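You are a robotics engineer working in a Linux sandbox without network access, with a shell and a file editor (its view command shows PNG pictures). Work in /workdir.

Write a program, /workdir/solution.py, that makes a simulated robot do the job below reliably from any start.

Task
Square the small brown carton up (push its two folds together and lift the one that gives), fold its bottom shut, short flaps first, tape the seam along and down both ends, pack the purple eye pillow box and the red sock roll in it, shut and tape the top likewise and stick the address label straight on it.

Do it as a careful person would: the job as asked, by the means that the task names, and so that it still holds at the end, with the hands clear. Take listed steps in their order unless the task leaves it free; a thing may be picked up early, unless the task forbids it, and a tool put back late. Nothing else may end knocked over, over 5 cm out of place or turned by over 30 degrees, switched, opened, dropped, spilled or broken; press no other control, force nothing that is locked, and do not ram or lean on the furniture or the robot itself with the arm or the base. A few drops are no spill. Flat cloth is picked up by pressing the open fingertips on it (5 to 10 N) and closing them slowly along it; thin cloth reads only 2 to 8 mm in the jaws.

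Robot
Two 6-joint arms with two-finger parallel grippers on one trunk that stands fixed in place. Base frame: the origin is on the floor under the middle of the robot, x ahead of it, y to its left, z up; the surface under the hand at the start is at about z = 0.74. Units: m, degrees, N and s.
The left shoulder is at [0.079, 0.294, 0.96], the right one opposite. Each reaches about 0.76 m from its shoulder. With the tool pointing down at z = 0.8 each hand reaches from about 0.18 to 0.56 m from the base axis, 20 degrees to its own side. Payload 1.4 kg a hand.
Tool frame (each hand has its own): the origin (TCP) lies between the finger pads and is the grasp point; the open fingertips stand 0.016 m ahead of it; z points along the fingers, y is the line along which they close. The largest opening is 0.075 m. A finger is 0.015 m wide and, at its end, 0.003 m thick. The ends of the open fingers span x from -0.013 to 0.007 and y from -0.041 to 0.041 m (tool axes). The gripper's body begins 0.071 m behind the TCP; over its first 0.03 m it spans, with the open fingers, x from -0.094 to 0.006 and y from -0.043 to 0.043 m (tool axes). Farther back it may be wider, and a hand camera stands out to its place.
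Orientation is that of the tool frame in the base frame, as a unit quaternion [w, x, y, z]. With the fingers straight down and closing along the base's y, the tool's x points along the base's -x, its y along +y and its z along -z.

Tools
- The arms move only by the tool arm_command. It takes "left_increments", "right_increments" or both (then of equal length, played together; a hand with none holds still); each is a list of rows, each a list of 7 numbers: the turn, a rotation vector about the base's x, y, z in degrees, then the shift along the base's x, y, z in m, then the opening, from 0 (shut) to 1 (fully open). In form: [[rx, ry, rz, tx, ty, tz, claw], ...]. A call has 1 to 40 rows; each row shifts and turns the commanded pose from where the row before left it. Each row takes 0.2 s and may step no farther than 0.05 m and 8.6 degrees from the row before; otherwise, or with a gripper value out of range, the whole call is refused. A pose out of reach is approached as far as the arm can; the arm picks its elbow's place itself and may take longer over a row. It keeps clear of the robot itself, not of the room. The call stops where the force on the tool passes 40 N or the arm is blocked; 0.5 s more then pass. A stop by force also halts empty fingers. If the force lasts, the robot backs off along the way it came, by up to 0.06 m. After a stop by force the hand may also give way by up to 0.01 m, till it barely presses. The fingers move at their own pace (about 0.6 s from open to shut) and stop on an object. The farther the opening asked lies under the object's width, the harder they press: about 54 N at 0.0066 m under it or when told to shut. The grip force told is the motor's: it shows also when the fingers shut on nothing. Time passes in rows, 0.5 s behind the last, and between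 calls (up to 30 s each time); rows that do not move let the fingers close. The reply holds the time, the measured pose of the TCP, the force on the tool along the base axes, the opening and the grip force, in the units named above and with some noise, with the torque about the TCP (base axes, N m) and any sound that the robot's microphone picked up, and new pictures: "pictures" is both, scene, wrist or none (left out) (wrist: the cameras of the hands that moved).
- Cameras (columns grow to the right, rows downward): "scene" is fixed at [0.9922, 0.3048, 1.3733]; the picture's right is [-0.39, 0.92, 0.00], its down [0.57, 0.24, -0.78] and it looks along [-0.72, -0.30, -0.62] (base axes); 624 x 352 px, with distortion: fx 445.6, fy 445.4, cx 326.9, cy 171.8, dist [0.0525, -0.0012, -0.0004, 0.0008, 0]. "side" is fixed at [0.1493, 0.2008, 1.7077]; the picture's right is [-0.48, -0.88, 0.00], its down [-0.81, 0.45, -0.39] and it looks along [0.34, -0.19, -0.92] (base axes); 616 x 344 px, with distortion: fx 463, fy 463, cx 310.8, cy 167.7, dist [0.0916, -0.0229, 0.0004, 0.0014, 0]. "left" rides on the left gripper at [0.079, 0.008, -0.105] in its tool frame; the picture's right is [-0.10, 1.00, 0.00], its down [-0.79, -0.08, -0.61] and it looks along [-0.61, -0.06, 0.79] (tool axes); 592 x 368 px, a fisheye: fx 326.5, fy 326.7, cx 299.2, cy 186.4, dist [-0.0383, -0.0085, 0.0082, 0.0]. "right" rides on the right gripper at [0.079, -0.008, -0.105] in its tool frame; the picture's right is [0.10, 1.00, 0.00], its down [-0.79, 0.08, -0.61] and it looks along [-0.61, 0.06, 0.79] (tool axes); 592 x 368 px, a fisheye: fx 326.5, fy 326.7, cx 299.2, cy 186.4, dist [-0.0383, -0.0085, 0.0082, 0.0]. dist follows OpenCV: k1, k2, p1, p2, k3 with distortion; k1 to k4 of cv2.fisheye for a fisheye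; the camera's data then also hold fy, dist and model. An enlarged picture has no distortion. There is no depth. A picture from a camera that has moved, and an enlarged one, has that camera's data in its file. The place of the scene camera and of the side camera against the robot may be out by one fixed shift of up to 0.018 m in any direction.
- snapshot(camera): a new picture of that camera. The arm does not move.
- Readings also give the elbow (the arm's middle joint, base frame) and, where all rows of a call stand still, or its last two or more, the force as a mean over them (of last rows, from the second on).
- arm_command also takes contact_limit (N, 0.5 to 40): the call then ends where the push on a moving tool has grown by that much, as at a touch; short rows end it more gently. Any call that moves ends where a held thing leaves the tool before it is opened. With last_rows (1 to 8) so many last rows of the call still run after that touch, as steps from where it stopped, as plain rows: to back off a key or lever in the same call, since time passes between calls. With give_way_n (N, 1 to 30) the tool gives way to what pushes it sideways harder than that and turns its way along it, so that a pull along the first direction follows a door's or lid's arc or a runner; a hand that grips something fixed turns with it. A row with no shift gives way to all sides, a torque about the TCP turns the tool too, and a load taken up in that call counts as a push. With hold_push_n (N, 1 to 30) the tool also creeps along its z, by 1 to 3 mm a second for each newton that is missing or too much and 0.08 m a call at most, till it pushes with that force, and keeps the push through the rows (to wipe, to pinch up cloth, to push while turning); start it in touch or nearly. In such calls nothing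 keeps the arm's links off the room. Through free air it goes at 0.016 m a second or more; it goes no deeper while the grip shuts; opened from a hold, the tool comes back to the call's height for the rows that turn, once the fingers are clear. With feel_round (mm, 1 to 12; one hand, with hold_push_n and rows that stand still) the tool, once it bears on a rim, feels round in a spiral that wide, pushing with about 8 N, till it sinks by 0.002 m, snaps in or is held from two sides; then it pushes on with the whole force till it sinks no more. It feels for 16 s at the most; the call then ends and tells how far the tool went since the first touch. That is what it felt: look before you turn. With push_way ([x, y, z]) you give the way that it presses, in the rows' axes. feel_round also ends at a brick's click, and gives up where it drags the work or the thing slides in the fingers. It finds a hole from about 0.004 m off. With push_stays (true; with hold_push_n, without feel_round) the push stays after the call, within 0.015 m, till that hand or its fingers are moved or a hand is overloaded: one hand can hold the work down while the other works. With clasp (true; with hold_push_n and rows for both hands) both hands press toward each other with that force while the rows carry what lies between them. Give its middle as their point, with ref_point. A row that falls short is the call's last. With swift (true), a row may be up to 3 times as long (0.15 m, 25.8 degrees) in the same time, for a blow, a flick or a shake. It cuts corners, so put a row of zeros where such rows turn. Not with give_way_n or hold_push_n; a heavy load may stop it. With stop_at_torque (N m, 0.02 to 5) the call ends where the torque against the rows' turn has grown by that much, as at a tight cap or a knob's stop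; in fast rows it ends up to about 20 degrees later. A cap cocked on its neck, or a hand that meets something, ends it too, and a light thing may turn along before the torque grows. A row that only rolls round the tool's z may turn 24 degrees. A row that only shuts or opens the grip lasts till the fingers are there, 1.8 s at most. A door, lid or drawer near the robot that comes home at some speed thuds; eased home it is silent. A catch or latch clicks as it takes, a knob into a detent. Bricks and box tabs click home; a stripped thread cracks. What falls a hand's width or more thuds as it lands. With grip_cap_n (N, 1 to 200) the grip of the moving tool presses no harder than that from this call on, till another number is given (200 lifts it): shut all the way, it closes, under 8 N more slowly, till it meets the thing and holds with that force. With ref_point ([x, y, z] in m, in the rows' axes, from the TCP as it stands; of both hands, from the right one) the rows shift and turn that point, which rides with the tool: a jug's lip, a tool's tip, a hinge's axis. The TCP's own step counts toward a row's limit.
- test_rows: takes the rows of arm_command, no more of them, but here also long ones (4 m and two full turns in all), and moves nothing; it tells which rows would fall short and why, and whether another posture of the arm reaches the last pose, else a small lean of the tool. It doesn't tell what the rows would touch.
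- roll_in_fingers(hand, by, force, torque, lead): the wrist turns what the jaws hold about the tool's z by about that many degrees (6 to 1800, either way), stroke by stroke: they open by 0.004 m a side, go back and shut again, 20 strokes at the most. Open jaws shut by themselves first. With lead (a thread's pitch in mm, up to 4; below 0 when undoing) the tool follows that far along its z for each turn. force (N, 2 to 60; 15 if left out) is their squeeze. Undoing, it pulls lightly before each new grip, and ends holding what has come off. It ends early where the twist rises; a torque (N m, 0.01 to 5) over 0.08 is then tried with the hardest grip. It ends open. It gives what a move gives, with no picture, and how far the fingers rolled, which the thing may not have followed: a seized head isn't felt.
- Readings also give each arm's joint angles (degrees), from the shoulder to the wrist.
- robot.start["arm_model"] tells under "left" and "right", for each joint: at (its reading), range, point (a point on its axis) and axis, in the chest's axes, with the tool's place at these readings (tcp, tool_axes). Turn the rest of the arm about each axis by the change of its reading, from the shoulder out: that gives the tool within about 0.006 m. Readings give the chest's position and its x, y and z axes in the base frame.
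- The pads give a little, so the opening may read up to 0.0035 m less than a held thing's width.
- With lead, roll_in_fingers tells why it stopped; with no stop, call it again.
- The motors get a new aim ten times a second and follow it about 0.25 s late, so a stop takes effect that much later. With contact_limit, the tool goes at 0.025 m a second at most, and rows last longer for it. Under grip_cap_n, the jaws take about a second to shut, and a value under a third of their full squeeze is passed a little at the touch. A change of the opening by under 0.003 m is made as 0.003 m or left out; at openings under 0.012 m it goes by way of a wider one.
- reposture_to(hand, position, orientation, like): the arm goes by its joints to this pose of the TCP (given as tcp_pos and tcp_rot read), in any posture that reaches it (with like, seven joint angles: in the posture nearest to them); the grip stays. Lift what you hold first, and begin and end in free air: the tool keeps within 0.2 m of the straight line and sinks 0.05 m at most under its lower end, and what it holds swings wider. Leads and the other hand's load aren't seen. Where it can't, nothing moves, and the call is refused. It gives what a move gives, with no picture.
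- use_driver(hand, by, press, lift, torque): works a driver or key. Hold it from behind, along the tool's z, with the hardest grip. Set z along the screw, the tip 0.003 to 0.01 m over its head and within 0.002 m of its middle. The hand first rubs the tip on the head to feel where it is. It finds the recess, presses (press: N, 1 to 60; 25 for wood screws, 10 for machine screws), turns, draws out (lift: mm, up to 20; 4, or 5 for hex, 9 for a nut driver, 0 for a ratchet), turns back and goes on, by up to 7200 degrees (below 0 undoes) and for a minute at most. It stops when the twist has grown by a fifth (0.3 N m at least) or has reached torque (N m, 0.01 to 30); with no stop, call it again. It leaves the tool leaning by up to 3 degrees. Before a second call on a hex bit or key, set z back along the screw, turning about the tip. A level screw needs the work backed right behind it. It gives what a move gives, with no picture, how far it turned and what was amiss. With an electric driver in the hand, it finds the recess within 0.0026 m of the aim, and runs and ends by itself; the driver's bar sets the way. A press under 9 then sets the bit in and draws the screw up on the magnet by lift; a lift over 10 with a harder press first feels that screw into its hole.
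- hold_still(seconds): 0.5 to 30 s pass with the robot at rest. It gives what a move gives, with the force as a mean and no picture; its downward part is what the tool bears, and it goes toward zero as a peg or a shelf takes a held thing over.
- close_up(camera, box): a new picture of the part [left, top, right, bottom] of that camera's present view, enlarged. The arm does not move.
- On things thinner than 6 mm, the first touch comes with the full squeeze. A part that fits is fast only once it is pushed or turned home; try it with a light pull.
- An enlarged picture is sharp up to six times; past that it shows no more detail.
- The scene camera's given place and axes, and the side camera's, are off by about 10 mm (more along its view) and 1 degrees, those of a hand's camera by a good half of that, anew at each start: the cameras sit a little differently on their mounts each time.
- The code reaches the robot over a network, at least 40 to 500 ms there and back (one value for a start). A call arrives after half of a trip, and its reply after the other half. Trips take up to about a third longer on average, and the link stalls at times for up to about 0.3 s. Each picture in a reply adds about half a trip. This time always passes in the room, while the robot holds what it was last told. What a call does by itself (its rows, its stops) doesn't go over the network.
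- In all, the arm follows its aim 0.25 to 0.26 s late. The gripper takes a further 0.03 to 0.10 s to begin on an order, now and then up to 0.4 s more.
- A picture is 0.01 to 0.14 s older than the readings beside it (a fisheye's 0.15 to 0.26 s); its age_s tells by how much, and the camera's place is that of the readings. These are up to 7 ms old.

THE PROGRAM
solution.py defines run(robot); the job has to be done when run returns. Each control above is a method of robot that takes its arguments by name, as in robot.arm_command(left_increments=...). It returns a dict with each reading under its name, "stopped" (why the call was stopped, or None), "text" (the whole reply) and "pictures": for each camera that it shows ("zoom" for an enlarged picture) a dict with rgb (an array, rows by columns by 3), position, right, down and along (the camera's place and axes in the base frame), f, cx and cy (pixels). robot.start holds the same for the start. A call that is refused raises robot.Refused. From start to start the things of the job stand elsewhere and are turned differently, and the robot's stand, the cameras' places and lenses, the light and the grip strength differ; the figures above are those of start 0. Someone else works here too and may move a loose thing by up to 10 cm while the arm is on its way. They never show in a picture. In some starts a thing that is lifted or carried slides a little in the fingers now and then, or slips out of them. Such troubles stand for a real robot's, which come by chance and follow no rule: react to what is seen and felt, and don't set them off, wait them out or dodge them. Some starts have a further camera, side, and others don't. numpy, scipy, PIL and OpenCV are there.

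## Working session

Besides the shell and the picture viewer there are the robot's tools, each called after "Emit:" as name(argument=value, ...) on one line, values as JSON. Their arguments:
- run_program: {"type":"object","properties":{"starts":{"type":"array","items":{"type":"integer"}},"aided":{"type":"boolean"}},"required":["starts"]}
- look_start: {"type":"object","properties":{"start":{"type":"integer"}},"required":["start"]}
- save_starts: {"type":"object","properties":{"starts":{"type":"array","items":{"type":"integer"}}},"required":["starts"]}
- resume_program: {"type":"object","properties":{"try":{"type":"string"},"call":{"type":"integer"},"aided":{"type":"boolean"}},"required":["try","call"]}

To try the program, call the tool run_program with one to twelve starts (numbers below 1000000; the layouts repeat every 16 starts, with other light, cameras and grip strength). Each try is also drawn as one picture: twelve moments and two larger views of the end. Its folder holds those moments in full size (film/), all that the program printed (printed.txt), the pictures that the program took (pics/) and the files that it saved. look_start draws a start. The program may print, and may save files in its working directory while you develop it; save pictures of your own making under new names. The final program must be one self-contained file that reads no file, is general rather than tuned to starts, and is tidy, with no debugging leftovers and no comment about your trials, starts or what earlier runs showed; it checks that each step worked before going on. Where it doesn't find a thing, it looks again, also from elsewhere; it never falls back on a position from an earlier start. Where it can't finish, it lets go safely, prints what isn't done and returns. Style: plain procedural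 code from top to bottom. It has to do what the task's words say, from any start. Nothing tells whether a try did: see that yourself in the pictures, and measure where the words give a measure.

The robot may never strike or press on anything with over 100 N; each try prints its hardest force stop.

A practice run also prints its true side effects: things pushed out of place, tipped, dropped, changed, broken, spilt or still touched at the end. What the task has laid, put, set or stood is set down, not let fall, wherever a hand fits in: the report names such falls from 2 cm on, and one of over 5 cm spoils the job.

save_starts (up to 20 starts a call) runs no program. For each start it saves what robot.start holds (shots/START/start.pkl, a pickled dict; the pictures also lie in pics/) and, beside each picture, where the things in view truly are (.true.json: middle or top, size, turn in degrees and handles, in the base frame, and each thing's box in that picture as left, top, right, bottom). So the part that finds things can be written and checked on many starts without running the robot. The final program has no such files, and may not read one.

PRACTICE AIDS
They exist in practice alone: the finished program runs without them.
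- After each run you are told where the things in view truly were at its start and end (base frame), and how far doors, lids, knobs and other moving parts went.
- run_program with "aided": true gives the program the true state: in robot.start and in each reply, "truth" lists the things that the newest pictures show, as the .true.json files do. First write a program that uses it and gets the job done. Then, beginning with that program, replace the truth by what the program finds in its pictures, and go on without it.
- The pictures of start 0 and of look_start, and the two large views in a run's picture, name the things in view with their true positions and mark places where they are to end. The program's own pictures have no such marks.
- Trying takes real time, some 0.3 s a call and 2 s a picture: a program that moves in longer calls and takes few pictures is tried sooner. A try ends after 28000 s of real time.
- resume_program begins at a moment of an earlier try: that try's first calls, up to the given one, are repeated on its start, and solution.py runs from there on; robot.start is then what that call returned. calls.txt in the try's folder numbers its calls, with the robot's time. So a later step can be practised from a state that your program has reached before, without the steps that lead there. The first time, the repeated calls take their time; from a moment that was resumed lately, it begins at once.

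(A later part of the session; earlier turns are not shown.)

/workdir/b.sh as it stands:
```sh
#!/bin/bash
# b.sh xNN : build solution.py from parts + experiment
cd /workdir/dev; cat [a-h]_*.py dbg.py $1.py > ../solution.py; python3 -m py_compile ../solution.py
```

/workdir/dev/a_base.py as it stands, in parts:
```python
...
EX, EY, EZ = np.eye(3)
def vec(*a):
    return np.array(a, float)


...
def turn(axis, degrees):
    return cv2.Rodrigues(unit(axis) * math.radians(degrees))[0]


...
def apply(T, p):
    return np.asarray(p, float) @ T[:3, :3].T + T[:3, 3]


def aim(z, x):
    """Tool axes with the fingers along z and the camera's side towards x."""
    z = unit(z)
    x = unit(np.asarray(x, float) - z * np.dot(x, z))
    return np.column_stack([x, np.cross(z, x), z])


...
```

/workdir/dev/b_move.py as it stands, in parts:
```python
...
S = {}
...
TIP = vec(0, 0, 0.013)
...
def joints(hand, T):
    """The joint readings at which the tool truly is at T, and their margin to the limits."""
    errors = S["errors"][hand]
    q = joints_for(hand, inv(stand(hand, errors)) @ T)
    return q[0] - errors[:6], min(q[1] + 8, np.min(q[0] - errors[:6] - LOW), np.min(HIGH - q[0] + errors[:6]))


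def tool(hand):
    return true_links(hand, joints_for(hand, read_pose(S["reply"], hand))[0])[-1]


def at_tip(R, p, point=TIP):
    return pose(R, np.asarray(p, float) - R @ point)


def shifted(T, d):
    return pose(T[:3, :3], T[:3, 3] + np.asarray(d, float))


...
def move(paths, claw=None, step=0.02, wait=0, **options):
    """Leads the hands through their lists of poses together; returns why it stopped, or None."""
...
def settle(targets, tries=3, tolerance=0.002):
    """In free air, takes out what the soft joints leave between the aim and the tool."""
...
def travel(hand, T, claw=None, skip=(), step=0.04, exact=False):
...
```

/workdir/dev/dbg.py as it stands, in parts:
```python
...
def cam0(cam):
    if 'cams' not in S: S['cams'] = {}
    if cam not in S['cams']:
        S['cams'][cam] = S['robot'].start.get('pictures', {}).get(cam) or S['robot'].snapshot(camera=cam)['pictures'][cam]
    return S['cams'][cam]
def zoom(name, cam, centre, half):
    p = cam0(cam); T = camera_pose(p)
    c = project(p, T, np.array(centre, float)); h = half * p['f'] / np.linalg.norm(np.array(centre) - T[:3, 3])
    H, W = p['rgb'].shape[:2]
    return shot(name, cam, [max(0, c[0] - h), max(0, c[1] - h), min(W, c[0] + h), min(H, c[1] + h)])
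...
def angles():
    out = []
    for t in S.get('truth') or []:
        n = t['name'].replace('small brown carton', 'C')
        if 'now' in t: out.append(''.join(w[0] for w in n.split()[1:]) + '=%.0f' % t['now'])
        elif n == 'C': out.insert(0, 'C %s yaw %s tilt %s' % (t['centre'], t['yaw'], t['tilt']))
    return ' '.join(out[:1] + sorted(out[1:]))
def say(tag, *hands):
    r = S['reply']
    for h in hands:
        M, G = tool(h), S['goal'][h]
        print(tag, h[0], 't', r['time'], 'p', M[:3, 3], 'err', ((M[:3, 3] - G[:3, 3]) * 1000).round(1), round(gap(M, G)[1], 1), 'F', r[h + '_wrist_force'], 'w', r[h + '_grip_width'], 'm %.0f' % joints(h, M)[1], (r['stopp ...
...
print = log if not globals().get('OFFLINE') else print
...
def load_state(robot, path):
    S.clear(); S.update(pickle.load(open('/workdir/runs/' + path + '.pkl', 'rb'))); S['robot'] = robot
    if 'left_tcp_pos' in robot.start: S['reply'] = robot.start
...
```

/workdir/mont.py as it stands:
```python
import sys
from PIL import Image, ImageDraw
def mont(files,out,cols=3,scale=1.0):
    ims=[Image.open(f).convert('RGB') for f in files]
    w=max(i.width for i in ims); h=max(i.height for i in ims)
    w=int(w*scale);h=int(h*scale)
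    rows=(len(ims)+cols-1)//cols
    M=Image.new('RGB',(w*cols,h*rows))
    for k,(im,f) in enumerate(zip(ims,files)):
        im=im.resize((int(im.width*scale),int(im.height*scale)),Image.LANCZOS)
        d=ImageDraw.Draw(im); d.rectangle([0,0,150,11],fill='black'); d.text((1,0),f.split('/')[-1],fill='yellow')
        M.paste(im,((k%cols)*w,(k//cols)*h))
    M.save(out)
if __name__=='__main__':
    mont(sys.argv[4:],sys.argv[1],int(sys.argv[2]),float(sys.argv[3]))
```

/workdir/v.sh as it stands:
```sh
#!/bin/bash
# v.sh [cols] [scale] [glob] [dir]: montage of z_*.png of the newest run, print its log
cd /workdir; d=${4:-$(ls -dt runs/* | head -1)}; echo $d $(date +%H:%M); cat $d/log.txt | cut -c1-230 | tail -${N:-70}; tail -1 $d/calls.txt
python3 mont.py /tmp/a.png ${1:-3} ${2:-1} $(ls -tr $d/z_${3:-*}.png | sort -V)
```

```bash
cd /workdir; cat > dev/x06.py <<'EOF'
def run(robot):
    load_state(robot,'007_start0/state'); cam0('scene')
    S['things'].pop('clutter')
    c=vec(0.44,0.015,0.74)
    RL=aim((0,-0.7,-1),-EX); RR=aim((0,0.7,-1),-EX)
    L=at_tip(RL,c+(0,0.11+0.015,0.012)); R=at_tip(RR,c+(0,-0.26-0.015,0.012))
    print(joints('left',L),joints('right',R))
    travel('left',shifted(L,(0,0,0.08)),0.0); travel('right',shifted(R,(0,0,0.08)),0.0)
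    move({'left':L,'right':R}); settle({'left':L,'right':R}); say('pre','left','right')
    L=shifted(L,(0,0,-0.016)); R=shifted(R,(0,0,-0.016))
    move({'left':L,'right':R},step=0.005); say('down','left','right')
    zoom('0','scene',c+(0,-0.06,0.05),0.16); print(angles())
    L=shifted(L,(0,-0.012,0)); R=shifted(R,(0,0.035,0))
    move({'left':L,'right':R},step=0.005); say('in','left','right')
    zoom('1','scene',c+(0,-0.06,0.05),0.16); print(angles())
    k=2
    for a0,a1 in ((2,20),(20,45),(45,70),(70,90),(90,110)):
        path=[at_tip(RR,c+(0,-0.11-0.13*math.cos(a)+0.0,0.13*math.sin(a))) for a in np.radians(np.linspace(a0,a1,5)[1:])]
        move({'right':path},step=0.008); say(a1,'left','right')
        zoom(k,'scene',c+(0,-0.06,0.05),0.16); print(angles()); k+=1
    move({'right':shifted(S['goal']['right'],(0,-0.12,0.02))})
    zoom(k,'scene',c+(0,-0.06,0.05),0.16); print(angles()); k+=1
    robot.hold_still(seconds=10)
    zoom(k,'scene',c+(0,-0.06,0.05),0.16); print(angles()); k+=1
EOF
./b.sh x06
```

```text
(no output)
```

Emit:
resume_program(try="007_start0", call=39, aided=true)

```text
start 0: the program ran to its end; ended at 122 s after 23 calls; force stops 0; side effects: mail carton is still touched; mail label feed is still touched; mail carton right is still touched; mail carton left is still touched; picture: runs/008_start0/film.png
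truly, at the start (base frame, m): small brown carton middle [0.44, 0.015, 0.742], turned -90.0 degrees; purple eye pillow box middle [0.338, 0.28, 0.758], turned -84.0 degrees; small brown carton inside top [0.395, 0.015, 0.818], turned -90.0 degrees; red sock roll middle [0.37, -0.32, 0.76], turned -86.0 degrees; address label middle [0.52, 0.305, 0.815], turned -90.0 degrees; small brown carton back bottom flap middle [0.351, -0.135, 0.751], turned to 0.0 degrees (shut 90.0, open 0.0); small brown carton back wall middle [0.44, -0.135, 0.751], turned to 178.0 degrees (shut 90.0, open 0.0); small brown carton front bottom flap middle [0.351, 0.015, 0.742], turned to 0.0 degrees (shut 90.0, open 0.0); small brown carton left bottom flap middle [0.355, 0.05, 0.748], turned to 0.0 degrees (shut 90.0, open 0.0); small brown carton left wall middle [0.44, 0.05, 0.748], turned to 2.0 degrees (shut 90.0, open 0.0); label feeder middle [0.546, 0.305, 0.777], turned -90.0 degrees; small brown carton back top flap middle [0.529, -0.135, 0.751], turned to 0.0 degrees (shut 90.0, open 0.0); small brown carton right top flap middle [0.525, -0.17, 0.744], turned to -0.0 degrees (shut 90.0, open 0.0); small brown carton left top flap middle [0.525, 0.05, 0.748], turned to 0.0 degrees (shut 90.0, open 0.0); small brown carton front top flap middle [0.529, 0.015, 0.742], turned to 0.0 degrees (shut 90.0, open 0.0); red tape gun middle [0.459, -0.448, 0.769], turned 5.0 degrees
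truly, at the end (base frame, m): small brown carton middle [0.437, 0.057, 0.779], turned -91.0 degrees; purple eye pillow box middle [0.338, 0.28, 0.758], turned -84.0 degrees; small brown carton inside top [0.394, 0.084, 0.852], turned -91.0 degrees; red sock roll middle [0.37, -0.32, 0.76], turned -86.0 degrees; address label middle [0.52, 0.308, 0.815], turned -91.0 degrees; small brown carton left wall middle [0.438, 0.092, 0.774], turned to 2.0 degrees (shut 90.0, open 0.0); small brown carton right wall middle [0.434, -0.117, 0.843], turned to 2.0 degrees (shut 90.0, open 0.0); small brown carton left top flap middle [0.523, 0.09, 0.773], turned to 0.0 degrees (shut 90.0, open 0.0); small brown carton right top flap middle [0.519, -0.119, 0.842], turned to -0.0 degrees (shut 90.0, open 0.0); small brown carton left bottom flap middle [0.353, 0.094, 0.775], turned to 0.0 degrees (shut 90.0, open 0.0); small brown carton back wall middle [0.434, -0.081, 0.838], turned to 178.0 degrees (shut 90.0, open 0.0); small brown carton right bottom flap middle [0.349, -0.114, 0.844], turned to -0.0 degrees (shut 90.0, open 0.0); small brown carton front top flap middle [0.526, 0.055, 0.778], turned to 0.1 degrees (shut 90.0, open 0.0); small brown carton back top flap middle [0.523, -0.084, 0.837], turned to 0.0 degrees (shut 90.0, open 0.0); small brown carton front bottom flap middle [0.349, 0.059, 0.78], turned to 0.1 degrees (shut 90.0, open 0.0); small brown carton back bottom flap middle [0.346, -0.079, 0.839], turned to 0.0 degrees (shut 90.0, open 0.0)
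truly, parts that move: small brown carton back bottom flap turns from 90 (shut) to 0 (open) degrees: 0 at the start, 0 to 0 on the way, 0 at the end; small brown carton back wall turns from 90 (shut) to 0 (open) degrees: 178 at the start, 178 to 178 on the way, 178 at the end; small brown carton front bottom flap turns from 90 (shut) to 0 (open) degrees: 0 at the start, 0 to 0.1 on the way, 0.1 at the end; small brown carton left bottom flap turns from 90 (shut) to 0 (open) degrees: 0 at the start, 0 to 0 on the way, 0 at the end; small brown carton left wall turns from 90 (shut) to 0 (open) degrees: 2 at the start, 2 to 2 on the way, 2 at the end; small brown carton back top flap turns from 90 (shut) to 0 (open) degrees: 0 at the start, 0 to 0 on the way, 0 at the end; small brown carton right top flap turns from 90 (shut) to 0 (open) degrees: -0 at the start, -0 to -0 on the way, -0 at the end; small brown carton left top flap turns from 90 (shut) to 0 (open) degrees: 0 at the start, 0 to 0 on the way, 0 at the end
```

```bash
cd /workdir; ./v.sh 3 0.6
```

```text
runs/008_start0 20:41
(array([ 7.2197, 51.4111, 89.2538, 35.563 , 54.5115,  9.5417]), np.float64(52.436992945919066)) (array([ -7.9547,  51.4324,  88.6404,  44.1293,  56.7419, -11.9732]), np.float64(43.87067214300431))
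pre l t 89.8 p [0.4392 0.1465 0.763 ] err [-0.8 -1.   0.4] 0.2 F [0.7, -0.2, 0.5] w 0.0 m 52 
pre r t 89.8 p [ 0.4401 -0.2684  0.7609] err [ 0.1 -0.9 -1.7] 0.5 F [-3.2, 0.5, 3.7] w 0.0 m 44 
down l t 91.3 p [0.4379 0.1469 0.7517] err [-2.1 -0.6  5. ] 0.4 F [-3.7, 2.1, 4.3] w 0.0 m 52 
down r t 91.3 p [ 0.4404 -0.2684  0.7517] err [ 0.4 -1.   5. ] 0.5 F [-4.5, -0.3, 5.3] w 0.0 m 45 
C [0.44, 0.015, 0.742] yaw -90.0 tilt 0 bbf=0 btf=0 bw=178 fbf=0 ftf=0 lbf=0 ltf=0 lw=2 rtf=-0
in l t 93.8 p [0.4403 0.1397 0.7516] err [0.3 4.2 5. ] 0.7 F [-2.1, 2.8, 3.6] w 0.0 m 52 
in r t 93.8 p [ 0.4458 -0.2503  0.752 ] err [  5.8 -17.8   5.3] 2.1 F [5.7, -6.6, 3.6] w 0.0 m 49 
C [0.44, 0.015, 0.742] yaw -90.0 tilt 0 bbf=0 btf=0 bw=178 fbf=0 ftf=0 lbf=0 ltf=0 lw=2 rtf=-0
20 l t 96.8 p [0.4402 0.1398 0.7515] err [0.2 4.3 4.9] 0.7 F [-1.9, 3.9, 5.0] w 0.0 m 52 
20 r t 96.8 p [ 0.4381 -0.2418  0.7758] err [ -1.9 -17.2 -19.3] 3.3 F [2.8, -5.8, -2.8] w 0.0 m 46 
C [0.438, 0.022, 0.748] yaw -91.0 tilt 3 bbf=0 btf=0 bw=178 fbf=0 ftf=0 lbf=0 ltf=0 lw=2 rtf=-0
45 l t 99.5 p [0.4402 0.1399 0.7515] err [0.2 4.4 4.9] 0.7 F [-1.4, 4.0, 6.0] w 0.0 m 52 
45 r t 99.5 p [ 0.4387 -0.2334  0.8192] err [ -1.3 -39.  -23.4] 7.4 F [-0.5, -10.5, -1.5] w 0.0 m 40 
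C [0.438, 0.024, 0.761] yaw -91.0 tilt 10 bbf=0 btf=0 bw=178 fbf=-0 ftf=0 lbf=0 ltf=0 lw=2 rtf=-0
70 l t 102.2 p [0.4406 0.1436 0.7515] err [0.6 8.1 4.9] 1.0 F [-1.4, 6.2, 6.4] w 0.0 m 52 
70 r t 102.2 p [ 0.4474 -0.2187  0.8469] err [  7.4 -71.8 -25.9] 14.2 F [0.3, -18.5, 1.7] w 0.0 m 38 
C [0.44, 0.03, 0.77] yaw -90.0 tilt 14 bbf=0 btf=0 bw=178 fbf=0 ftf=0 lbf=0 ltf=0 lw=2 rtf=-0
90 l t 105.0 p [0.4412 0.1533 0.752 ] err [ 1.2 17.9  5.3] 1.6 F [-6.6, 10.8, 9.5] w 0.0 m 54 
90 r t 105.0 p [ 0.4549 -0.203   0.8521] err [  14.9 -100.6  -28.6] 20.8 F [1.2, -24.6, 4.9] w 0.0 m 38 
C [0.443, 0.042, 0.771] yaw -89.0 tilt 15 bbf=0 btf=0 bw=178 fbf=0 ftf=0 lbf=0 ltf=0 lw=2 rtf=-0
110 l t 107.6 p [0.4404 0.1654 0.7523] err [ 0.4 29.9  5.6] 4.5 F [-3.0, 11.6, 9.9] w 0.0 m 52 
110 r t 107.6 p [ 0.4662 -0.1858  0.8507] err [  26.2 -127.9  -22.1] 26.0 F [-1.9, -29.0, 6.7] w 0.0 m 39 
C [0.446, 0.055, 0.771] yaw -87.0 tilt 15 bbf=0 btf=0 bw=178 fbf=0 ftf=0 lbf=0 ltf=0 lw=2 rtf=-0
C [0.437, 0.057, 0.779] yaw -91.0 tilt 19 bbf=0 btf=0 bw=178 fbf=0 ftf=0 lbf=0 ltf=0 lw=2 rtf=-0
C [0.437, 0.057, 0.779] yaw -91.0 tilt 20 bbf=0 btf=0 bw=178 fbf=0 ftf=0 lbf=0 ltf=0 lw=2 rtf=-0
62 121.4 s close_up
```

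View /tmp/a.png

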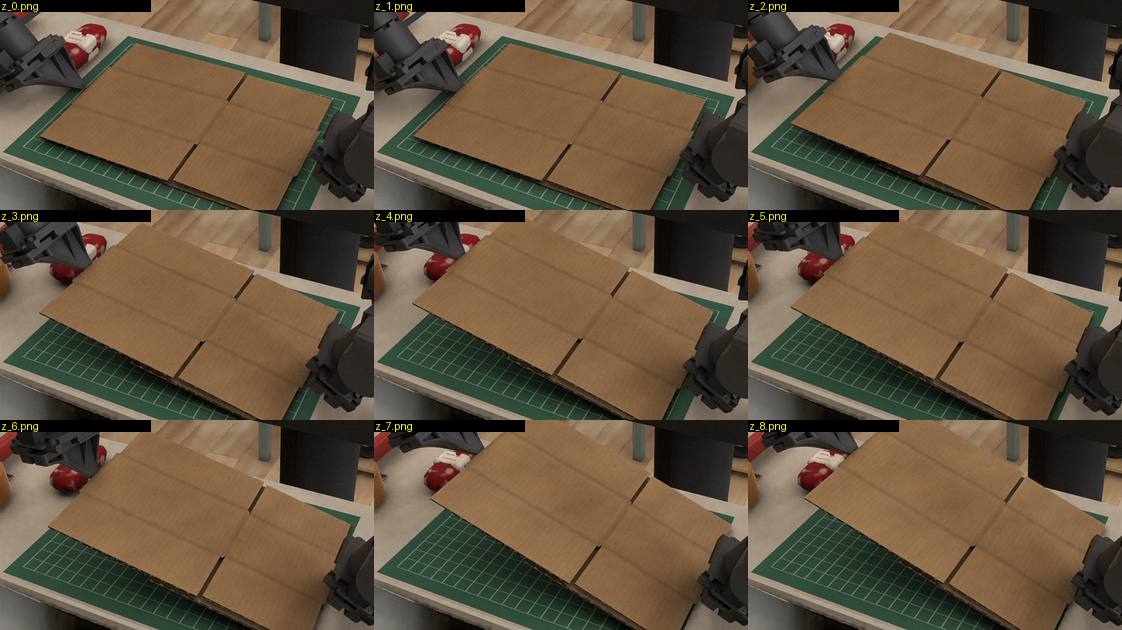

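```bash
cd /workdir
cat > dev/x07.py <<'EOF'
def run(robot):
    load_state(robot,'007_start0/state'); cam0('scene')
    S['things'].pop('clutter')
    c=vec(0.368,0.015,0.74)
    RL=aim((0,-0.2,-1),-EX); RR=aim((0,0.9,-1),-EX)
    L=at_tip(RL,c+(0,0.11+0.012,0.012)); R=at_tip(RR,c+(0,-0.26-0.01,0.012))
    print(joints('left',L),joints('right',R))
    RR=aim((0,0.9,-1),-EX); c2=c+(0.145,0,0); c=c2
    L=at_tip(RL,c+(0,0.11+0.012,0.012)); R=at_tip(RR,c+(0,-0.26-0.01,0.012))
    print(joints('left',L),joints('right',R))
    travel('left',shifted(L,(0,0,0.1)),0.0); travel('right',shifted(R,(0,0,0.08)),0.0)
    move({'left':L,'right':R}); settle({'left':L,'right':R}); say('pre','left','right')
    L=shifted(L,(0,0,-0.018)); R=shifted(R,(0,0,-0.014))
    move({'left':L,'right':R},step=0.005); say('down','left','right')
    L=shifted(L,(0,-0.025,0)); R=shifted(R,(0,0.03,0))
    move({'left':L,'right':R},step=0.005); say('in','left','right')
    zoom('0','scene',c+(0,-0.06,0.05),0.2); print(angles())
    R=shifted(R,(0,0,0.035)); move({'right':R},step=0.005); say('up','left','right')
    zoom('1','scene',c+(0,-0.06,0.05),0.2); print(angles())
    for k in range(2,8):
        L=shifted(L,(0,-0.008,0)); R=shifted(R,(0,0.012,0.002))
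        move({'left':L,'right':R},step=0.005); say(k,'left','right')
        zoom(k,'scene',c+(0,-0.06,0.05),0.2); print(angles())
EOF
./b.sh x07
```

```text
(no output)
```

Emit:
resume_program(try="007_start0", call=39, aided=true)

```text
start 0: the program ran to its end; ended at 109 s after 25 calls; force stops 0; side effects: mail carton left top is still touched; mail carton right top is still touched; picture: runs/009_start0/film.png
truly, at the start (base frame, m): small brown carton middle [0.44, 0.015, 0.742], turned -90.0 degrees; purple eye pillow box middle [0.338, 0.28, 0.758], turned -84.0 degrees; small brown carton inside top [0.395, 0.015, 0.818], turned -90.0 degrees; red sock roll middle [0.37, -0.32, 0.76], turned -86.0 degrees; address label middle [0.52, 0.305, 0.815], turned -90.0 degrees; small brown carton back bottom flap middle [0.351, -0.135, 0.751], turned to 0.0 degrees (shut 90.0, open 0.0); small brown carton back wall middle [0.44, -0.135, 0.751], turned to 178.0 degrees (shut 90.0, open 0.0); small brown carton front bottom flap middle [0.351, 0.015, 0.742], turned to 0.0 degrees (shut 90.0, open 0.0); small brown carton left bottom flap middle [0.355, 0.05, 0.748], turned to 0.0 degrees (shut 90.0, open 0.0); small brown carton left wall middle [0.44, 0.05, 0.748], turned to 2.0 degrees (shut 90.0, open 0.0); label feeder middle [0.546, 0.305, 0.777], turned -90.0 degrees; small brown carton back top flap middle [0.529, -0.135, 0.751], turned to 0.0 degrees (shut 90.0, open 0.0); small brown carton right top flap middle [0.525, -0.17, 0.744], turned to -0.0 degrees (shut 90.0, open 0.0); small brown carton left top flap middle [0.525, 0.05, 0.748], turned to 0.0 degrees (shut 90.0, open 0.0); small brown carton front top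 flap middle [0.529, 0.015, 0.742], turned to 0.0 degrees (shut 90.0, open 0.0); red tape gun middle [0.459, -0.448, 0.769], turned 5.0 degrees
truly, at the end (base frame, m): small brown carton middle [0.444, 0.037, 0.743], turned -91.0 degrees; purple eye pillow box middle [0.338, 0.28, 0.758], turned -84.0 degrees; small brown carton inside top [0.399, 0.039, 0.82], turned -91.0 degrees; red sock roll middle [0.37, -0.32, 0.76], turned -86.0 degrees; address label middle [0.52, 0.305, 0.815], turned -90.0 degrees; small brown carton left top flap middle [0.529, 0.071, 0.749], turned to 0.4 degrees (shut 90.0, open 0.0); small brown carton right top flap middle [0.525, -0.149, 0.748], turned to 0.6 degrees (shut 90.0, open 0.0); small brown carton left wall middle [0.444, 0.072, 0.749], turned to 2.0 degrees (shut 90.0, open 0.0); small brown carton front top flap middle [0.532, 0.035, 0.743], turned to -0.0 degrees (shut 90.0, open 0.0); small brown carton right wall middle [0.44, -0.148, 0.748], turned to 2.0 degrees (shut 90.0, open 0.0); small brown carton back top flap middle [0.53, -0.114, 0.754], turned to -0.2 degrees (shut 90.0, open 0.0); small brown carton back wall middle [0.441, -0.113, 0.754], turned to 178.0 degrees (shut 90.0, open 0.0); label feeder middle [0.546, 0.305, 0.777], turned -90.0 degrees; small brown carton left bottom flap middle [0.359, 0.074, 0.749], turned to 0.0 degrees (shut 90.0, open 0.0); small brown carton right bottom flap middle [0.355, -0.146, 0.748], turned to -0.0 degrees (shut 90.0, open 0.0); small brown carton front bottom flap middle [0.355, 0.039, 0.743], turned to -0.0 degrees (shut 90.0, open 0.0)
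truly, parts that move: small brown carton back bottom flap turns from 90 (shut) to 0 (open) degrees: 0 at the start, 0 to 0 on the way, 0 at the end; small brown carton back wall turns from 90 (shut) to 0 (open) degrees: 178 at the start, 178 to 178 on the way, 178 at the end; small brown carton front bottom flap turns from 90 (shut) to 0 (open) degrees: 0 at the start, 0 to 0 on the way, -0 at the end; small brown carton left bottom flap turns from 90 (shut) to 0 (open) degrees: 0 at the start, 0 to 0 on the way, 0 at the end; small brown carton left wall turns from 90 (shut) to 0 (open) degrees: 2 at the start, 2 to 2 on the way, 2 at the end; small brown carton back top flap turns from 90 (shut) to 0 (open) degrees: 0 at the start, -0.2 to 0 on the way, -0.2 at the end; small brown carton right top flap turns from 90 (shut) to 0 (open) degrees: -0 at the start, -0 to 0.6 on the way, 0.6 at the end; small brown carton left top flap turns from 90 (shut) to 0 (open) degrees: 0 at the start, 0 to 0.4 on the way, 0.4 at the end
```

```bash
cd /workdir; ./v.sh 3 0.6
```

```text
runs/009_start0 20:44
(array([ 19.3422,  38.5437, 105.4642,  33.6323,  78.2647,  20.334 ]), np.float64(54.367670607524055)) (array([-11.6491,  43.5284, 109.2118,  36.3293,  50.5174, -17.8485]), np.float64(48.51740229405775))
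(array([13.8698, 69.8675, 44.915 , 63.9644, 78.0485, 14.755 ]), np.float64(24.03559304268769)) (array([ -8.0898,  70.4403,  53.673 ,  61.8844,  49.8918, -13.1891]), np.float64(26.11558739334349))
pre l t 92.8 p [0.5124 0.1397 0.7633] err [-0.6  0.2 -1.4] 0.4 F [-4.7, 1.5, -1.0] w 0.0 m 24 
pre r t 92.8 p [ 0.5128 -0.2639  0.7614] err [-0.2 -0.2 -0.3] 0.7 F [-1.7, -0.1, 2.3] w 0.0 m 27 
down l t 94.3 p [0.5182 0.1385 0.7587] err [ 5.2 -1.  12. ] 1.2 F [2.6, -1.0, 0.7] w 0.0 m 25 
down r t 94.3 p [ 0.5136 -0.2641  0.752 ] err [ 0.6 -0.4  4.3] 0.8 F [-5.7, 1.4, 3.3] w 0.0 m 28 
in l t 96.3 p [0.5179 0.1205 0.7599] err [ 4.9  6.  13.1] 1.4 F [-7.8, 2.9, 0.3] w 0.0 m 22 
in r t 96.3 p [ 0.5172 -0.2511  0.752 ] err [  4.2 -17.4   4.4] 1.7 F [5.3, -7.9, 3.2] w 0.0 m 32 
C [0.442, 0.014, 0.742] yaw -91.0 tilt 0 bbf=0 btf=0 bw=178 fbf=0 ftf=0 lbf=0 ltf=0 lw=2 rtf=0
up l t 98.8 p [0.5167 0.125  0.7593] err [ 3.7 10.4 12.5] 1.5 F [-7.5, 3.7, 1.1] w 0.0 m 22 
up r t 98.8 p [ 0.5132 -0.246   0.7647] err [  0.2 -12.3 -18. ] 2.4 F [7.4, -4.6, -2.5] w 0.0 m 30 
C [0.44, 0.019, 0.745] yaw -91.0 tilt 2 bbf=0 btf=0 bw=178 fbf=0 ftf=0 lbf=0 ltf=0 lw=2 rtf=0
2 l t 100.6 p [0.5169 0.1277 0.7587] err [ 3.9 21.2 12. ] 2.4 F [-13.2, 8.0, 1.7] w 0.0 m 19 
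2 r t 100.6 p [ 0.5125 -0.2414  0.7657] err [ -0.5 -19.7 -18.9] 3.4 F [5.5, -6.9, -1.8] w 0.0 m 31 
C [0.44, 0.023, 0.745] yaw -91.0 tilt 2 bbf=0 btf=0 bw=178 fbf=0 ftf=-0 lbf=0 ltf=0 lw=2 rtf=0
3 l t 102.3 p [0.5176 0.1304 0.7588] err [ 4.6 31.9 12.1] 3.9 F [-10.7, 8.1, 1.8] w 0.0 m 17 
3 r t 102.3 p [ 0.5134 -0.2367  0.7647] err [  0.4 -27.  -22. ] 4.6 F [6.3, -6.9, -2.0] w 0.0 m 33 
C [0.44, 0.027, 0.745] yaw -91.0 tilt 2 bbf=0 btf=-0 bw=178 fbf=0 ftf=-0 lbf=0 ltf=0 lw=2 rtf=0
4 l t 103.9 p [0.5181 0.1318 0.7592] err [ 5.1 41.2 12.4] 5.3 F [-6.1, 10.0, 2.0] w 0.0 m 16 
4 r t 103.9 p [ 0.5141 -0.2332  0.765 ] err [  1.1 -35.5 -23.6] 5.9 F [9.9, -9.8, -2.6] w 0.0 m 34 
C [0.441, 0.029, 0.745] yaw -92.0 tilt 2 bbf=0 btf=-0 bw=178 fbf=0 ftf=-0 lbf=0 ltf=0 lw=2 rtf=0
5 l t 105.6 p [0.5186 0.1338 0.759 ] err [ 5.6 51.3 12.2] 7.0 F [-10.6, 13.3, 3.4] w 0.0 m 13 
5 r t 105.6 p [ 0.5153 -0.2292  0.7637] err [  2.3 -43.5 -27. ] 7.4 F [4.8, -11.4, -2.6] w 0.0 m 35 
C [0.442, 0.032, 0.744] yaw -91.0 tilt 1 bbf=0 btf=-0 bw=178 fbf=-0 ftf=-0 lbf=0 ltf=0 lw=2 rtf=0
6 l t 107.4 p [0.5192 0.1353 0.759 ] err [ 6.2 60.7 12.3] 8.8 F [-11.1, 14.6, 3.0] w 0.0 m 8 
6 r t 107.4 p [ 0.5174 -0.2255  0.7619] err [  4.4 -51.8 -30.8] 8.8 F [6.1, -13.0, -1.1] w 0.0 m 37 
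C [0.443, 0.035, 0.744] yaw -91.0 tilt 1 bbf=0 btf=-0 bw=178 fbf=-0 ftf=-0 lbf=0 ltf=0 lw=2 rtf=0
7 l t 109.1 p [0.5196 0.1368 0.7594] err [ 6.6 70.3 12.7] 10.2 F [-3.2, 12.8, 3.3] w 0.0 m 2 
7 r t 109.1 p [ 0.5189 -0.2221  0.7603] err [  5.9 -60.4 -34.3] 10.6 F [4.9, -14.2, -1.9] w 0.0 m 38 
C [0.444, 0.037, 0.743] yaw -91.0 tilt 1 bbf=0 btf=-0 bw=178 fbf=-0 ftf=-0 lbf=0 ltf=0 lw=2 rtf=1
64 109.3 s close_up
```

View /tmp/a.png

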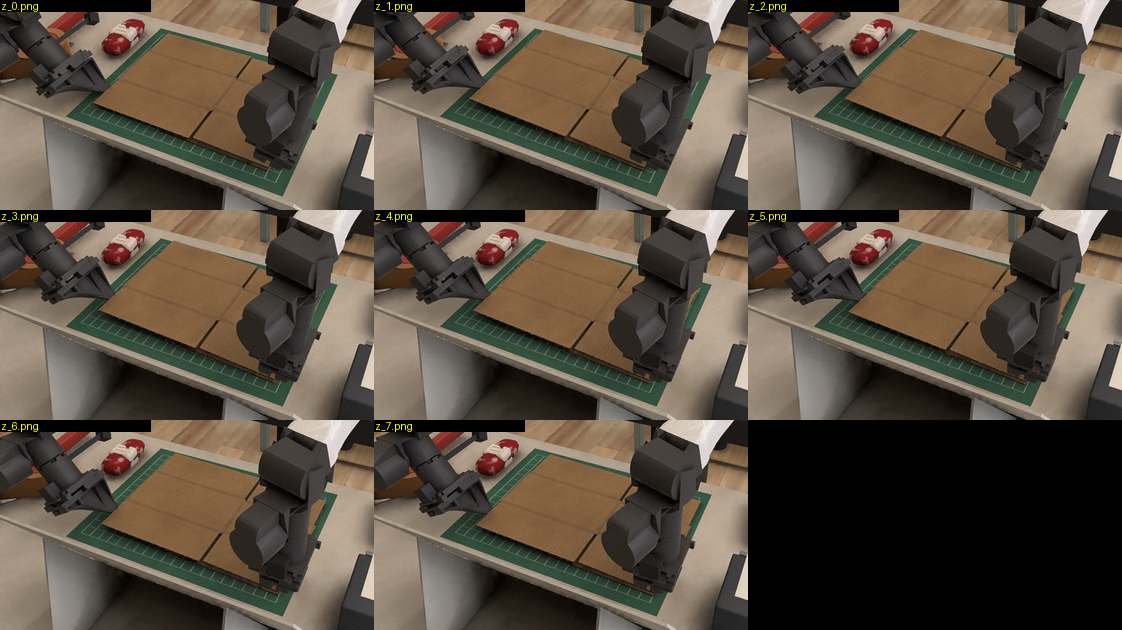

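```bash
cd /workdir; cat > dev/x07.py <<'EOF'
def tip(h): return apply(tool(h),TIP)
def run(robot):
    load_state(robot,'007_start0/state'); cam0('scene')
    S['things'].pop('clutter')
    c=vec(0.43,0.015,0.74)
    RL=aim((0,-0.6,-1),-EX); RR=aim((0,0.8,-1),-EX)
    L=at_tip(RL,c+(0,0.11+0.012,0.012)); R=at_tip(RR,c+(0,-0.26-0.012,0.0075))
    travel('left',shifted(L,(0,0,0.08)),0.0); travel('right',shifted(R,(0,0,0.08)),0.0)
    move({'left':L,'right':R}); settle({'left':L,'right':R},5,0.0008); say('pre','left','right')
    L=shifted(L,(0,0,-0.025))
    move({'left':L},step=0.005); say('down','left','right'); print(tip('left'),tip('right'))
    L=shifted(L,(0,-0.02,0)); R=shifted(R,(0,0.025,0))
    move({'left':L,'right':R},step=0.005); say('in','left','right'); print(tip('left'),tip('right'))
    zoom('0','scene',(0.43,-0.245,0.75),0.04); print(angles())
    L=shifted(L,(0,-0.01,0)); R=shifted(R,(0,0.01,0.035)); move({'left':L,'right':R},step=0.005); say('up','left','right')
    zoom('1','scene',(0.43,-0.245,0.76),0.04); print(angles())
    for k in range(2,9):
        L=at_tip(turn(EX,-1.5)@L[:3,:3],apply(L,TIP)+(0,-0.009,0)); R=at_tip(turn(EX,1.5)@R[:3,:3],apply(R,TIP)+(0,0.011,0.003))
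        move({'left':L,'right':R},step=0.005); say(k,'left','right')
        zoom(k,'scene',c+(0,-0.06,0.05),0.2); print(angles())
EOF
./b.sh x07
```

```text
(no output)
```

Emit:
resume_program(try="007_start0", call=39, aided=true)

```text
start 0: the program ran to its end; ended at 112 s after 28 calls; force stops 0; side effects: mail carton is still touched; mail carton right is still touched; picture: runs/010_start0/film.png
truly, at the start (base frame, m): small brown carton middle [0.44, 0.015, 0.742], turned -90.0 degrees; purple eye pillow box middle [0.338, 0.28, 0.758], turned -84.0 degrees; small brown carton inside top [0.395, 0.015, 0.818], turned -90.0 degrees; red sock roll middle [0.37, -0.32, 0.76], turned -86.0 degrees; address label middle [0.52, 0.305, 0.815], turned -90.0 degrees; small brown carton back bottom flap middle [0.351, -0.135, 0.751], turned to 0.0 degrees (shut 90.0, open 0.0); small brown carton back wall middle [0.44, -0.135, 0.751], turned to 178.0 degrees (shut 90.0, open 0.0); small brown carton front bottom flap middle [0.351, 0.015, 0.742], turned to 0.0 degrees (shut 90.0, open 0.0); small brown carton left bottom flap middle [0.355, 0.05, 0.748], turned to 0.0 degrees (shut 90.0, open 0.0); small brown carton left wall middle [0.44, 0.05, 0.748], turned to 2.0 degrees (shut 90.0, open 0.0); label feeder middle [0.546, 0.305, 0.777], turned -90.0 degrees; small brown carton back top flap middle [0.529, -0.135, 0.751], turned to 0.0 degrees (shut 90.0, open 0.0); small brown carton right top flap middle [0.525, -0.17, 0.744], turned to -0.0 degrees (shut 90.0, open 0.0); small brown carton left top flap middle [0.525, 0.05, 0.748], turned to 0.0 degrees (shut 90.0, open 0.0); small brown carton front top flap middle [0.529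, 0.015, 0.742], turned to 0.0 degrees (shut 90.0, open 0.0); red tape gun middle [0.459, -0.448, 0.769], turned 5.0 degrees
truly, at the end (base frame, m): small brown carton middle [0.46, 0.017, 0.75], turned -85.0 degrees; purple eye pillow box middle [0.338, 0.28, 0.758], turned -84.0 degrees; small brown carton inside top [0.415, 0.018, 0.826], turned -85.0 degrees; red sock roll middle [0.366, -0.32, 0.76], turned -85.0 degrees; address label middle [0.52, 0.305, 0.815], turned -90.0 degrees; small brown carton left wall middle [0.457, 0.052, 0.754], turned to 2.0 degrees (shut 90.0, open 0.0); small brown carton right wall middle [0.477, -0.167, 0.765], turned to 2.0 degrees (shut 90.0, open 0.0); small brown carton left bottom flap middle [0.373, 0.044, 0.753], turned to -0.0 degrees (shut 90.0, open 0.0); small brown carton right bottom flap middle [0.393, -0.175, 0.764], turned to -0.0 degrees (shut 90.0, open 0.0); small brown carton back wall middle [0.474, -0.132, 0.769], turned to 178.0 degrees (shut 90.0, open 0.0); small brown carton left top flap middle [0.542, 0.06, 0.754], turned to 0.0 degrees (shut 90.0, open 0.0); small brown carton right top flap middle [0.562, -0.159, 0.765], turned to -0.0 degrees (shut 90.0, open 0.0); small brown carton front bottom flap middle [0.372, 0.008, 0.749], turned to 0.4 degrees (shut 90.0, open 0.0); small brown carton back bottom flap middle [0.386, -0.14, 0.768], turned to 0.0 degrees (shut 90.0, open 0.0); small brown carton front top flap middle [0.549, 0.025, 0.75], turned to -0.0 degrees (shut 90.0, open 0.0); small brown carton back top flap middle [0.563, -0.123, 0.77], turned to 0.0 degrees (shut 90.0, open 0.0)
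truly, parts that move: small brown carton back bottom flap turns from 90 (shut) to 0 (open) degrees: 0 at the start, 0 to 0 on the way, 0 at the end; small brown carton back wall turns from 90 (shut) to 0 (open) degrees: 178 at the start, 178 to 178 on the way, 178 at the end; small brown carton front bottom flap turns from 90 (shut) to 0 (open) degrees: 0 at the start, 0 to 0.4 on the way, 0.4 at the end; small brown carton left bottom flap turns from 90 (shut) to 0 (open) degrees: 0 at the start, 0 to 0 on the way, -0 at the end; small brown carton left wall turns from 90 (shut) to 0 (open) degrees: 2 at the start, 2 to 2 on the way, 2 at the end; small brown carton back top flap turns from 90 (shut) to 0 (open) degrees: 0 at the start, 0 to 0 on the way, 0 at the end; small brown carton right top flap turns from 90 (shut) to 0 (open) degrees: -0 at the start, -0 to -0 on the way, -0 at the end; small brown carton left top flap turns from 90 (shut) to 0 (open) degrees: 0 at the start, 0 to 0 on the way, 0 at the end
```

```bash
cd /workdir; ./v.sh 3 0.6
```

```text
runs/010_start0 20:47
pre l t 93.2 p [0.4305 0.1433 0.7627] err [ 0.5 -0.4 -0.5] 0.3 F [-3.5, 0.3, 0.6] w 0.0 m 53 
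pre r t 93.2 p [ 0.4278 -0.2646  0.7561] err [-2.2  0.6 -1.5] 0.8 F [-1.6, 0.2, -0.7] w 0.0 m 45 
down l t 95.0 p [0.4289 0.1425 0.7516] err [-1.1 -1.2 13.5] 1.8 F [-5.8, 1.3, 6.5] w 0.0 m 54 
down r t 95.0 p [ 0.4279 -0.2646  0.7561] err [-2.1  0.6 -1.5] 0.6 F [-1.0, -0.3, -0.6] w 0.0 m 45 
[0.4288 0.1355 0.7407] [ 0.4278 -0.2564  0.746 ]
in l t 96.7 p [0.43   0.1382 0.7518] err [ 0.  14.5 13.7] 2.5 F [-6.0, 7.7, 9.8] w 0.0 m 54 
in r t 96.7 p [ 0.4296 -0.2459  0.7545] err [-0.4 -5.7 -3.2] 1.0 F [4.7, -2.6, -3.6] w 0.0 m 48 
[0.4298 0.1314 0.7407] [ 0.4295 -0.2379  0.7442]
C [0.44, 0.022, 0.742] yaw -90.0 tilt 0 bbf=0 btf=0 bw=178 fbf=0 ftf=0 lbf=0 ltf=0 lw=2 rtf=-0
up l t 99.5 p [0.4299 0.1368 0.752 ] err [-0.1 23.1 13.9] 3.1 F [-1.8, 11.0, 11.5] w 0.0 m 54 
up r t 99.5 p [ 0.4332 -0.2432  0.7851] err [  3.2 -13.1  -7.6] 2.4 F [5.9, -5.5, -3.2] w 0.0 m 46 
C [0.442, 0.023, 0.751] yaw -89.0 tilt 5 bbf=0 btf=0 bw=178 fbf=0 ftf=-0 lbf=0 ltf=0 lw=2 rtf=-0
2 l t 101.2 p [0.4299 0.1364 0.7526] err [-0.1 31.4 14.6] 4.4 F [0.2, 12.3, 11.1] w 0.0 m 53 
2 r t 101.2 p [ 0.4342 -0.2424  0.7868] err [  4.2 -23.   -8.6] 4.4 F [6.1, -8.2, -2.6] w 0.0 m 46 
C [0.442, 0.023, 0.751] yaw -89.0 tilt 5 bbf=0 btf=0 bw=178 fbf=0 ftf=-0 lbf=0 ltf=0 lw=2 rtf=-0
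3 l t 102.8 p [0.4297 0.1356 0.7524] err [-0.3 39.3 14.6] 5.6 F [-2.2, 15.6, 13.3] w 0.0 m 53 
3 r t 102.8 p [ 0.4369 -0.2413  0.7856] err [  6.9 -32.7 -12.6] 6.6 F [5.1, -9.2, -0.5] w 0.0 m 48 
C [0.443, 0.023, 0.751] yaw -89.0 tilt 5 bbf=0 btf=0 bw=178 fbf=0 ftf=-0 lbf=0 ltf=0 lw=2 rtf=-0
4 l t 104.5 p [0.4296 0.1349 0.7523] err [-0.4 47.4 14.7] 7.0 F [-1.2, 19.0, 16.7] w 0.0 m 54 
4 r t 104.5 p [ 0.4408 -0.2401  0.7848] err [ 10.8 -42.2 -16.2] 8.6 F [-1.0, -12.0, 1.2] w 0.0 m 49 
C [0.446, 0.023, 0.751] yaw -89.0 tilt 5 bbf=0 btf=0 bw=178 fbf=0 ftf=-0 lbf=0 ltf=0 lw=2 rtf=-0
5 l t 106.2 p [0.4295 0.1342 0.7525] err [-0.5 55.4 15.1] 8.4 F [-5.0, 21.8, 17.5] w 0.0 m 54 
5 r t 106.2 p [ 0.4448 -0.2395  0.7839] err [ 14.8 -52.3 -19.9] 10.7 F [0.9, -13.6, 0.1] w 0.0 m 51 
C [0.447, 0.023, 0.75] yaw -88.0 tilt 4 bbf=0 btf=0 bw=178 fbf=0 ftf=-0 lbf=0 ltf=0 lw=2 rtf=-0
6 l t 107.8 p [0.4296 0.1336 0.7528] err [-0.4 63.5 15.6] 10.3 F [-3.0, 24.2, 19.4] w 0.0 m 54 
6 r t 107.8 p [ 0.4516 -0.2382  0.7845] err [ 21.6 -61.8 -22. ] 13.3 F [4.4, -18.5, -0.6] w 0.0 m 53 
C [0.45, 0.023, 0.75] yaw -87.0 tilt 4 bbf=0 btf=0 bw=178 fbf=0 ftf=-0 lbf=0 ltf=0 lw=2 rtf=-0
7 l t 109.6 p [0.4327 0.1287 0.7525] err [ 2.7 67.3 15.5] 11.4 F [-6.5, 25.0, 18.9] w 0.0 m 54 
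7 r t 109.6 p [ 0.4614 -0.2401  0.7832] err [ 31.4 -74.5 -26.1] 17.1 F [1.6, -19.2, 1.1] w 0.0 m 55 
C [0.455, 0.019, 0.75] yaw -86.0 tilt 4 bbf=0 btf=0 bw=178 fbf=0 ftf=-0 lbf=-0 ltf=0 lw=2 rtf=-0
8 l t 111.3 p [0.4355 0.1255 0.7522] err [ 5.5 72.9 15.5] 12.7 F [-4.3, 25.6, 22.1] w 0.0 m 55 
8 r t 111.3 p [ 0.4705 -0.241   0.7821] err [ 40.5 -86.2 -29.9] 20.1 F [5.9, -23.4, -1.3] w 0.0 m 57 
C [0.46, 0.017, 0.75] yaw -85.0 tilt 4 bbf=0 btf=0 bw=178 fbf=0 ftf=-0 lbf=-0 ltf=0 lw=2 rtf=-0
67 111.5 s close_up
```

View /tmp/a.png

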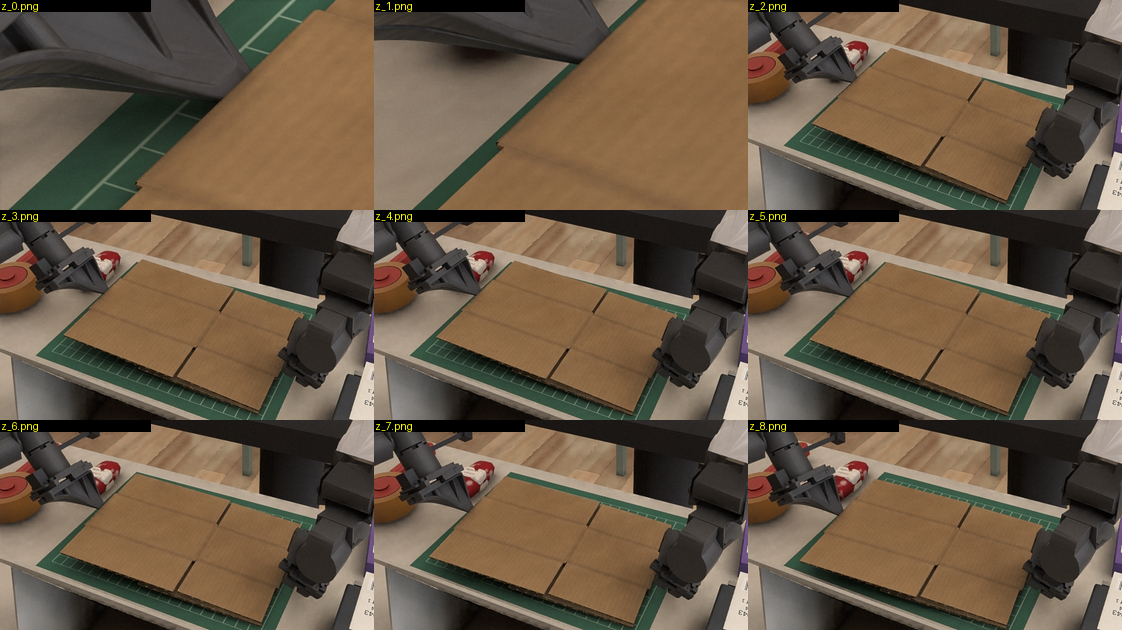

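```bash
cd /workdir; sed -i 's/-0.26-0.012,0.0075/-0.26-0.012,0.012/; s/0.025,0))$/0.025,0.001))/' dev/x07.py; sed -i 's/R=shifted(R,(0,0.025,0))/R=shifted(R,(0,0.025,0.001))/' dev/x07.py; ./b.sh x07
```

```text
(no output)
```

Emit:
resume_program(try="007_start0", call=39, aided=true)

```text
start 0: the program ran to its end; ended at 112 s after 28 calls; force stops 0; side effects: mail carton is still touched; mail carton right is still touched; mail carton back is still touched; picture: runs/011_start0/film.png
truly, at the start (base frame, m): small brown carton middle [0.44, 0.015, 0.742], turned -90.0 degrees; purple eye pillow box middle [0.338, 0.28, 0.758], turned -84.0 degrees; small brown carton inside top [0.395, 0.015, 0.818], turned -90.0 degrees; red sock roll middle [0.37, -0.32, 0.76], turned -86.0 degrees; address label middle [0.52, 0.305, 0.815], turned -90.0 degrees; small brown carton back bottom flap middle [0.351, -0.135, 0.751], turned to 0.0 degrees (shut 90.0, open 0.0); small brown carton back wall middle [0.44, -0.135, 0.751], turned to 178.0 degrees (shut 90.0, open 0.0); small brown carton front bottom flap middle [0.351, 0.015, 0.742], turned to 0.0 degrees (shut 90.0, open 0.0); small brown carton left bottom flap middle [0.355, 0.05, 0.748], turned to 0.0 degrees (shut 90.0, open 0.0); small brown carton left wall middle [0.44, 0.05, 0.748], turned to 2.0 degrees (shut 90.0, open 0.0); label feeder middle [0.546, 0.305, 0.777], turned -90.0 degrees; small brown carton back top flap middle [0.529, -0.135, 0.751], turned to 0.0 degrees (shut 90.0, open 0.0); small brown carton right top flap middle [0.525, -0.17, 0.744], turned to -0.0 degrees (shut 90.0, open 0.0); small brown carton left top flap middle [0.525, 0.05, 0.748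], turned to 0.0 degrees (shut 90.0, open 0.0); small brown carton front top flap middle [0.529, 0.015, 0.742], turned to 0.0 degrees (shut 90.0, open 0.0); red tape gun middle [0.459, -0.448, 0.769], turned 5.0 degrees
truly, at the end (base frame, m): small brown carton middle [0.458, 0.015, 0.742], turned -85.0 degrees; purple eye pillow box middle [0.338, 0.28, 0.758], turned -84.0 degrees; small brown carton inside top [0.413, 0.011, 0.818], turned -85.0 degrees; red sock roll middle [0.367, -0.32, 0.76], turned -85.0 degrees; address label middle [0.52, 0.305, 0.815], turned -90.0 degrees; small brown carton left wall middle [0.454, 0.052, 0.762], turned to 12.9 degrees (shut 90.0, open 0.0); small brown carton right wall middle [0.474, -0.168, 0.759], turned to 12.9 degrees (shut 90.0, open 0.0); small brown carton right bottom flap middle [0.389, -0.176, 0.758], turned to -0.0 degrees (shut 90.0, open 0.0); small brown carton left bottom flap middle [0.37, 0.044, 0.762], turned to 0.0 degrees (shut 90.0, open 0.0); small brown carton left top flap middle [0.539, 0.059, 0.762], turned to 0.0 degrees (shut 90.0, open 0.0); small brown carton back wall middle [0.47, -0.131, 0.779], turned to 167.1 degrees (shut 90.0, open 0.0); small brown carton right top flap middle [0.558, -0.161, 0.758], turned to -0.0 degrees (shut 90.0, open 0.0); small brown carton back bottom flap middle [0.382, -0.139, 0.779], turned to 0.0 degrees (shut 90.0, open 0.0); small brown carton front bottom flap middle [0.369, 0.007, 0.742], turned to 0.0 degrees (shut 90.0, open 0.0); small brown carton front top flap middle [0.546, 0.022, 0.742], turned to 0.0 degrees (shut 90.0, open 0.0); small brown carton back top flap middle [0.559, -0.123, 0.779], turned to 0.0 degrees (shut 90.0, open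 0.0)
truly, parts that move: small brown carton back bottom flap turns from 90 (shut) to 0 (open) degrees: 0 at the start, 0 to 0 on the way, 0 at the end; small brown carton back wall turns from 90 (shut) to 0 (open) degrees: 178 at the start, 167.1 to 178 on the way, 167.1 at the end; small brown carton front bottom flap turns from 90 (shut) to 0 (open) degrees: 0 at the start, 0 to 0 on the way, 0 at the end; small brown carton left bottom flap turns from 90 (shut) to 0 (open) degrees: 0 at the start, 0 to 0 on the way, 0 at the end; small brown carton left wall turns from 90 (shut) to 0 (open) degrees: 2 at the start, 2 to 12.9 on the way, 12.9 at the end; small brown carton back top flap turns from 90 (shut) to 0 (open) degrees: 0 at the start, 0 to 0 on the way, 0 at the end; small brown carton right top flap turns from 90 (shut) to 0 (open) degrees: -0 at the start, -0 to -0 on the way, -0 at the end; small brown carton left top flap turns from 90 (shut) to 0 (open) degrees: 0 at the start, 0 to 0 on the way, 0 at the end
```

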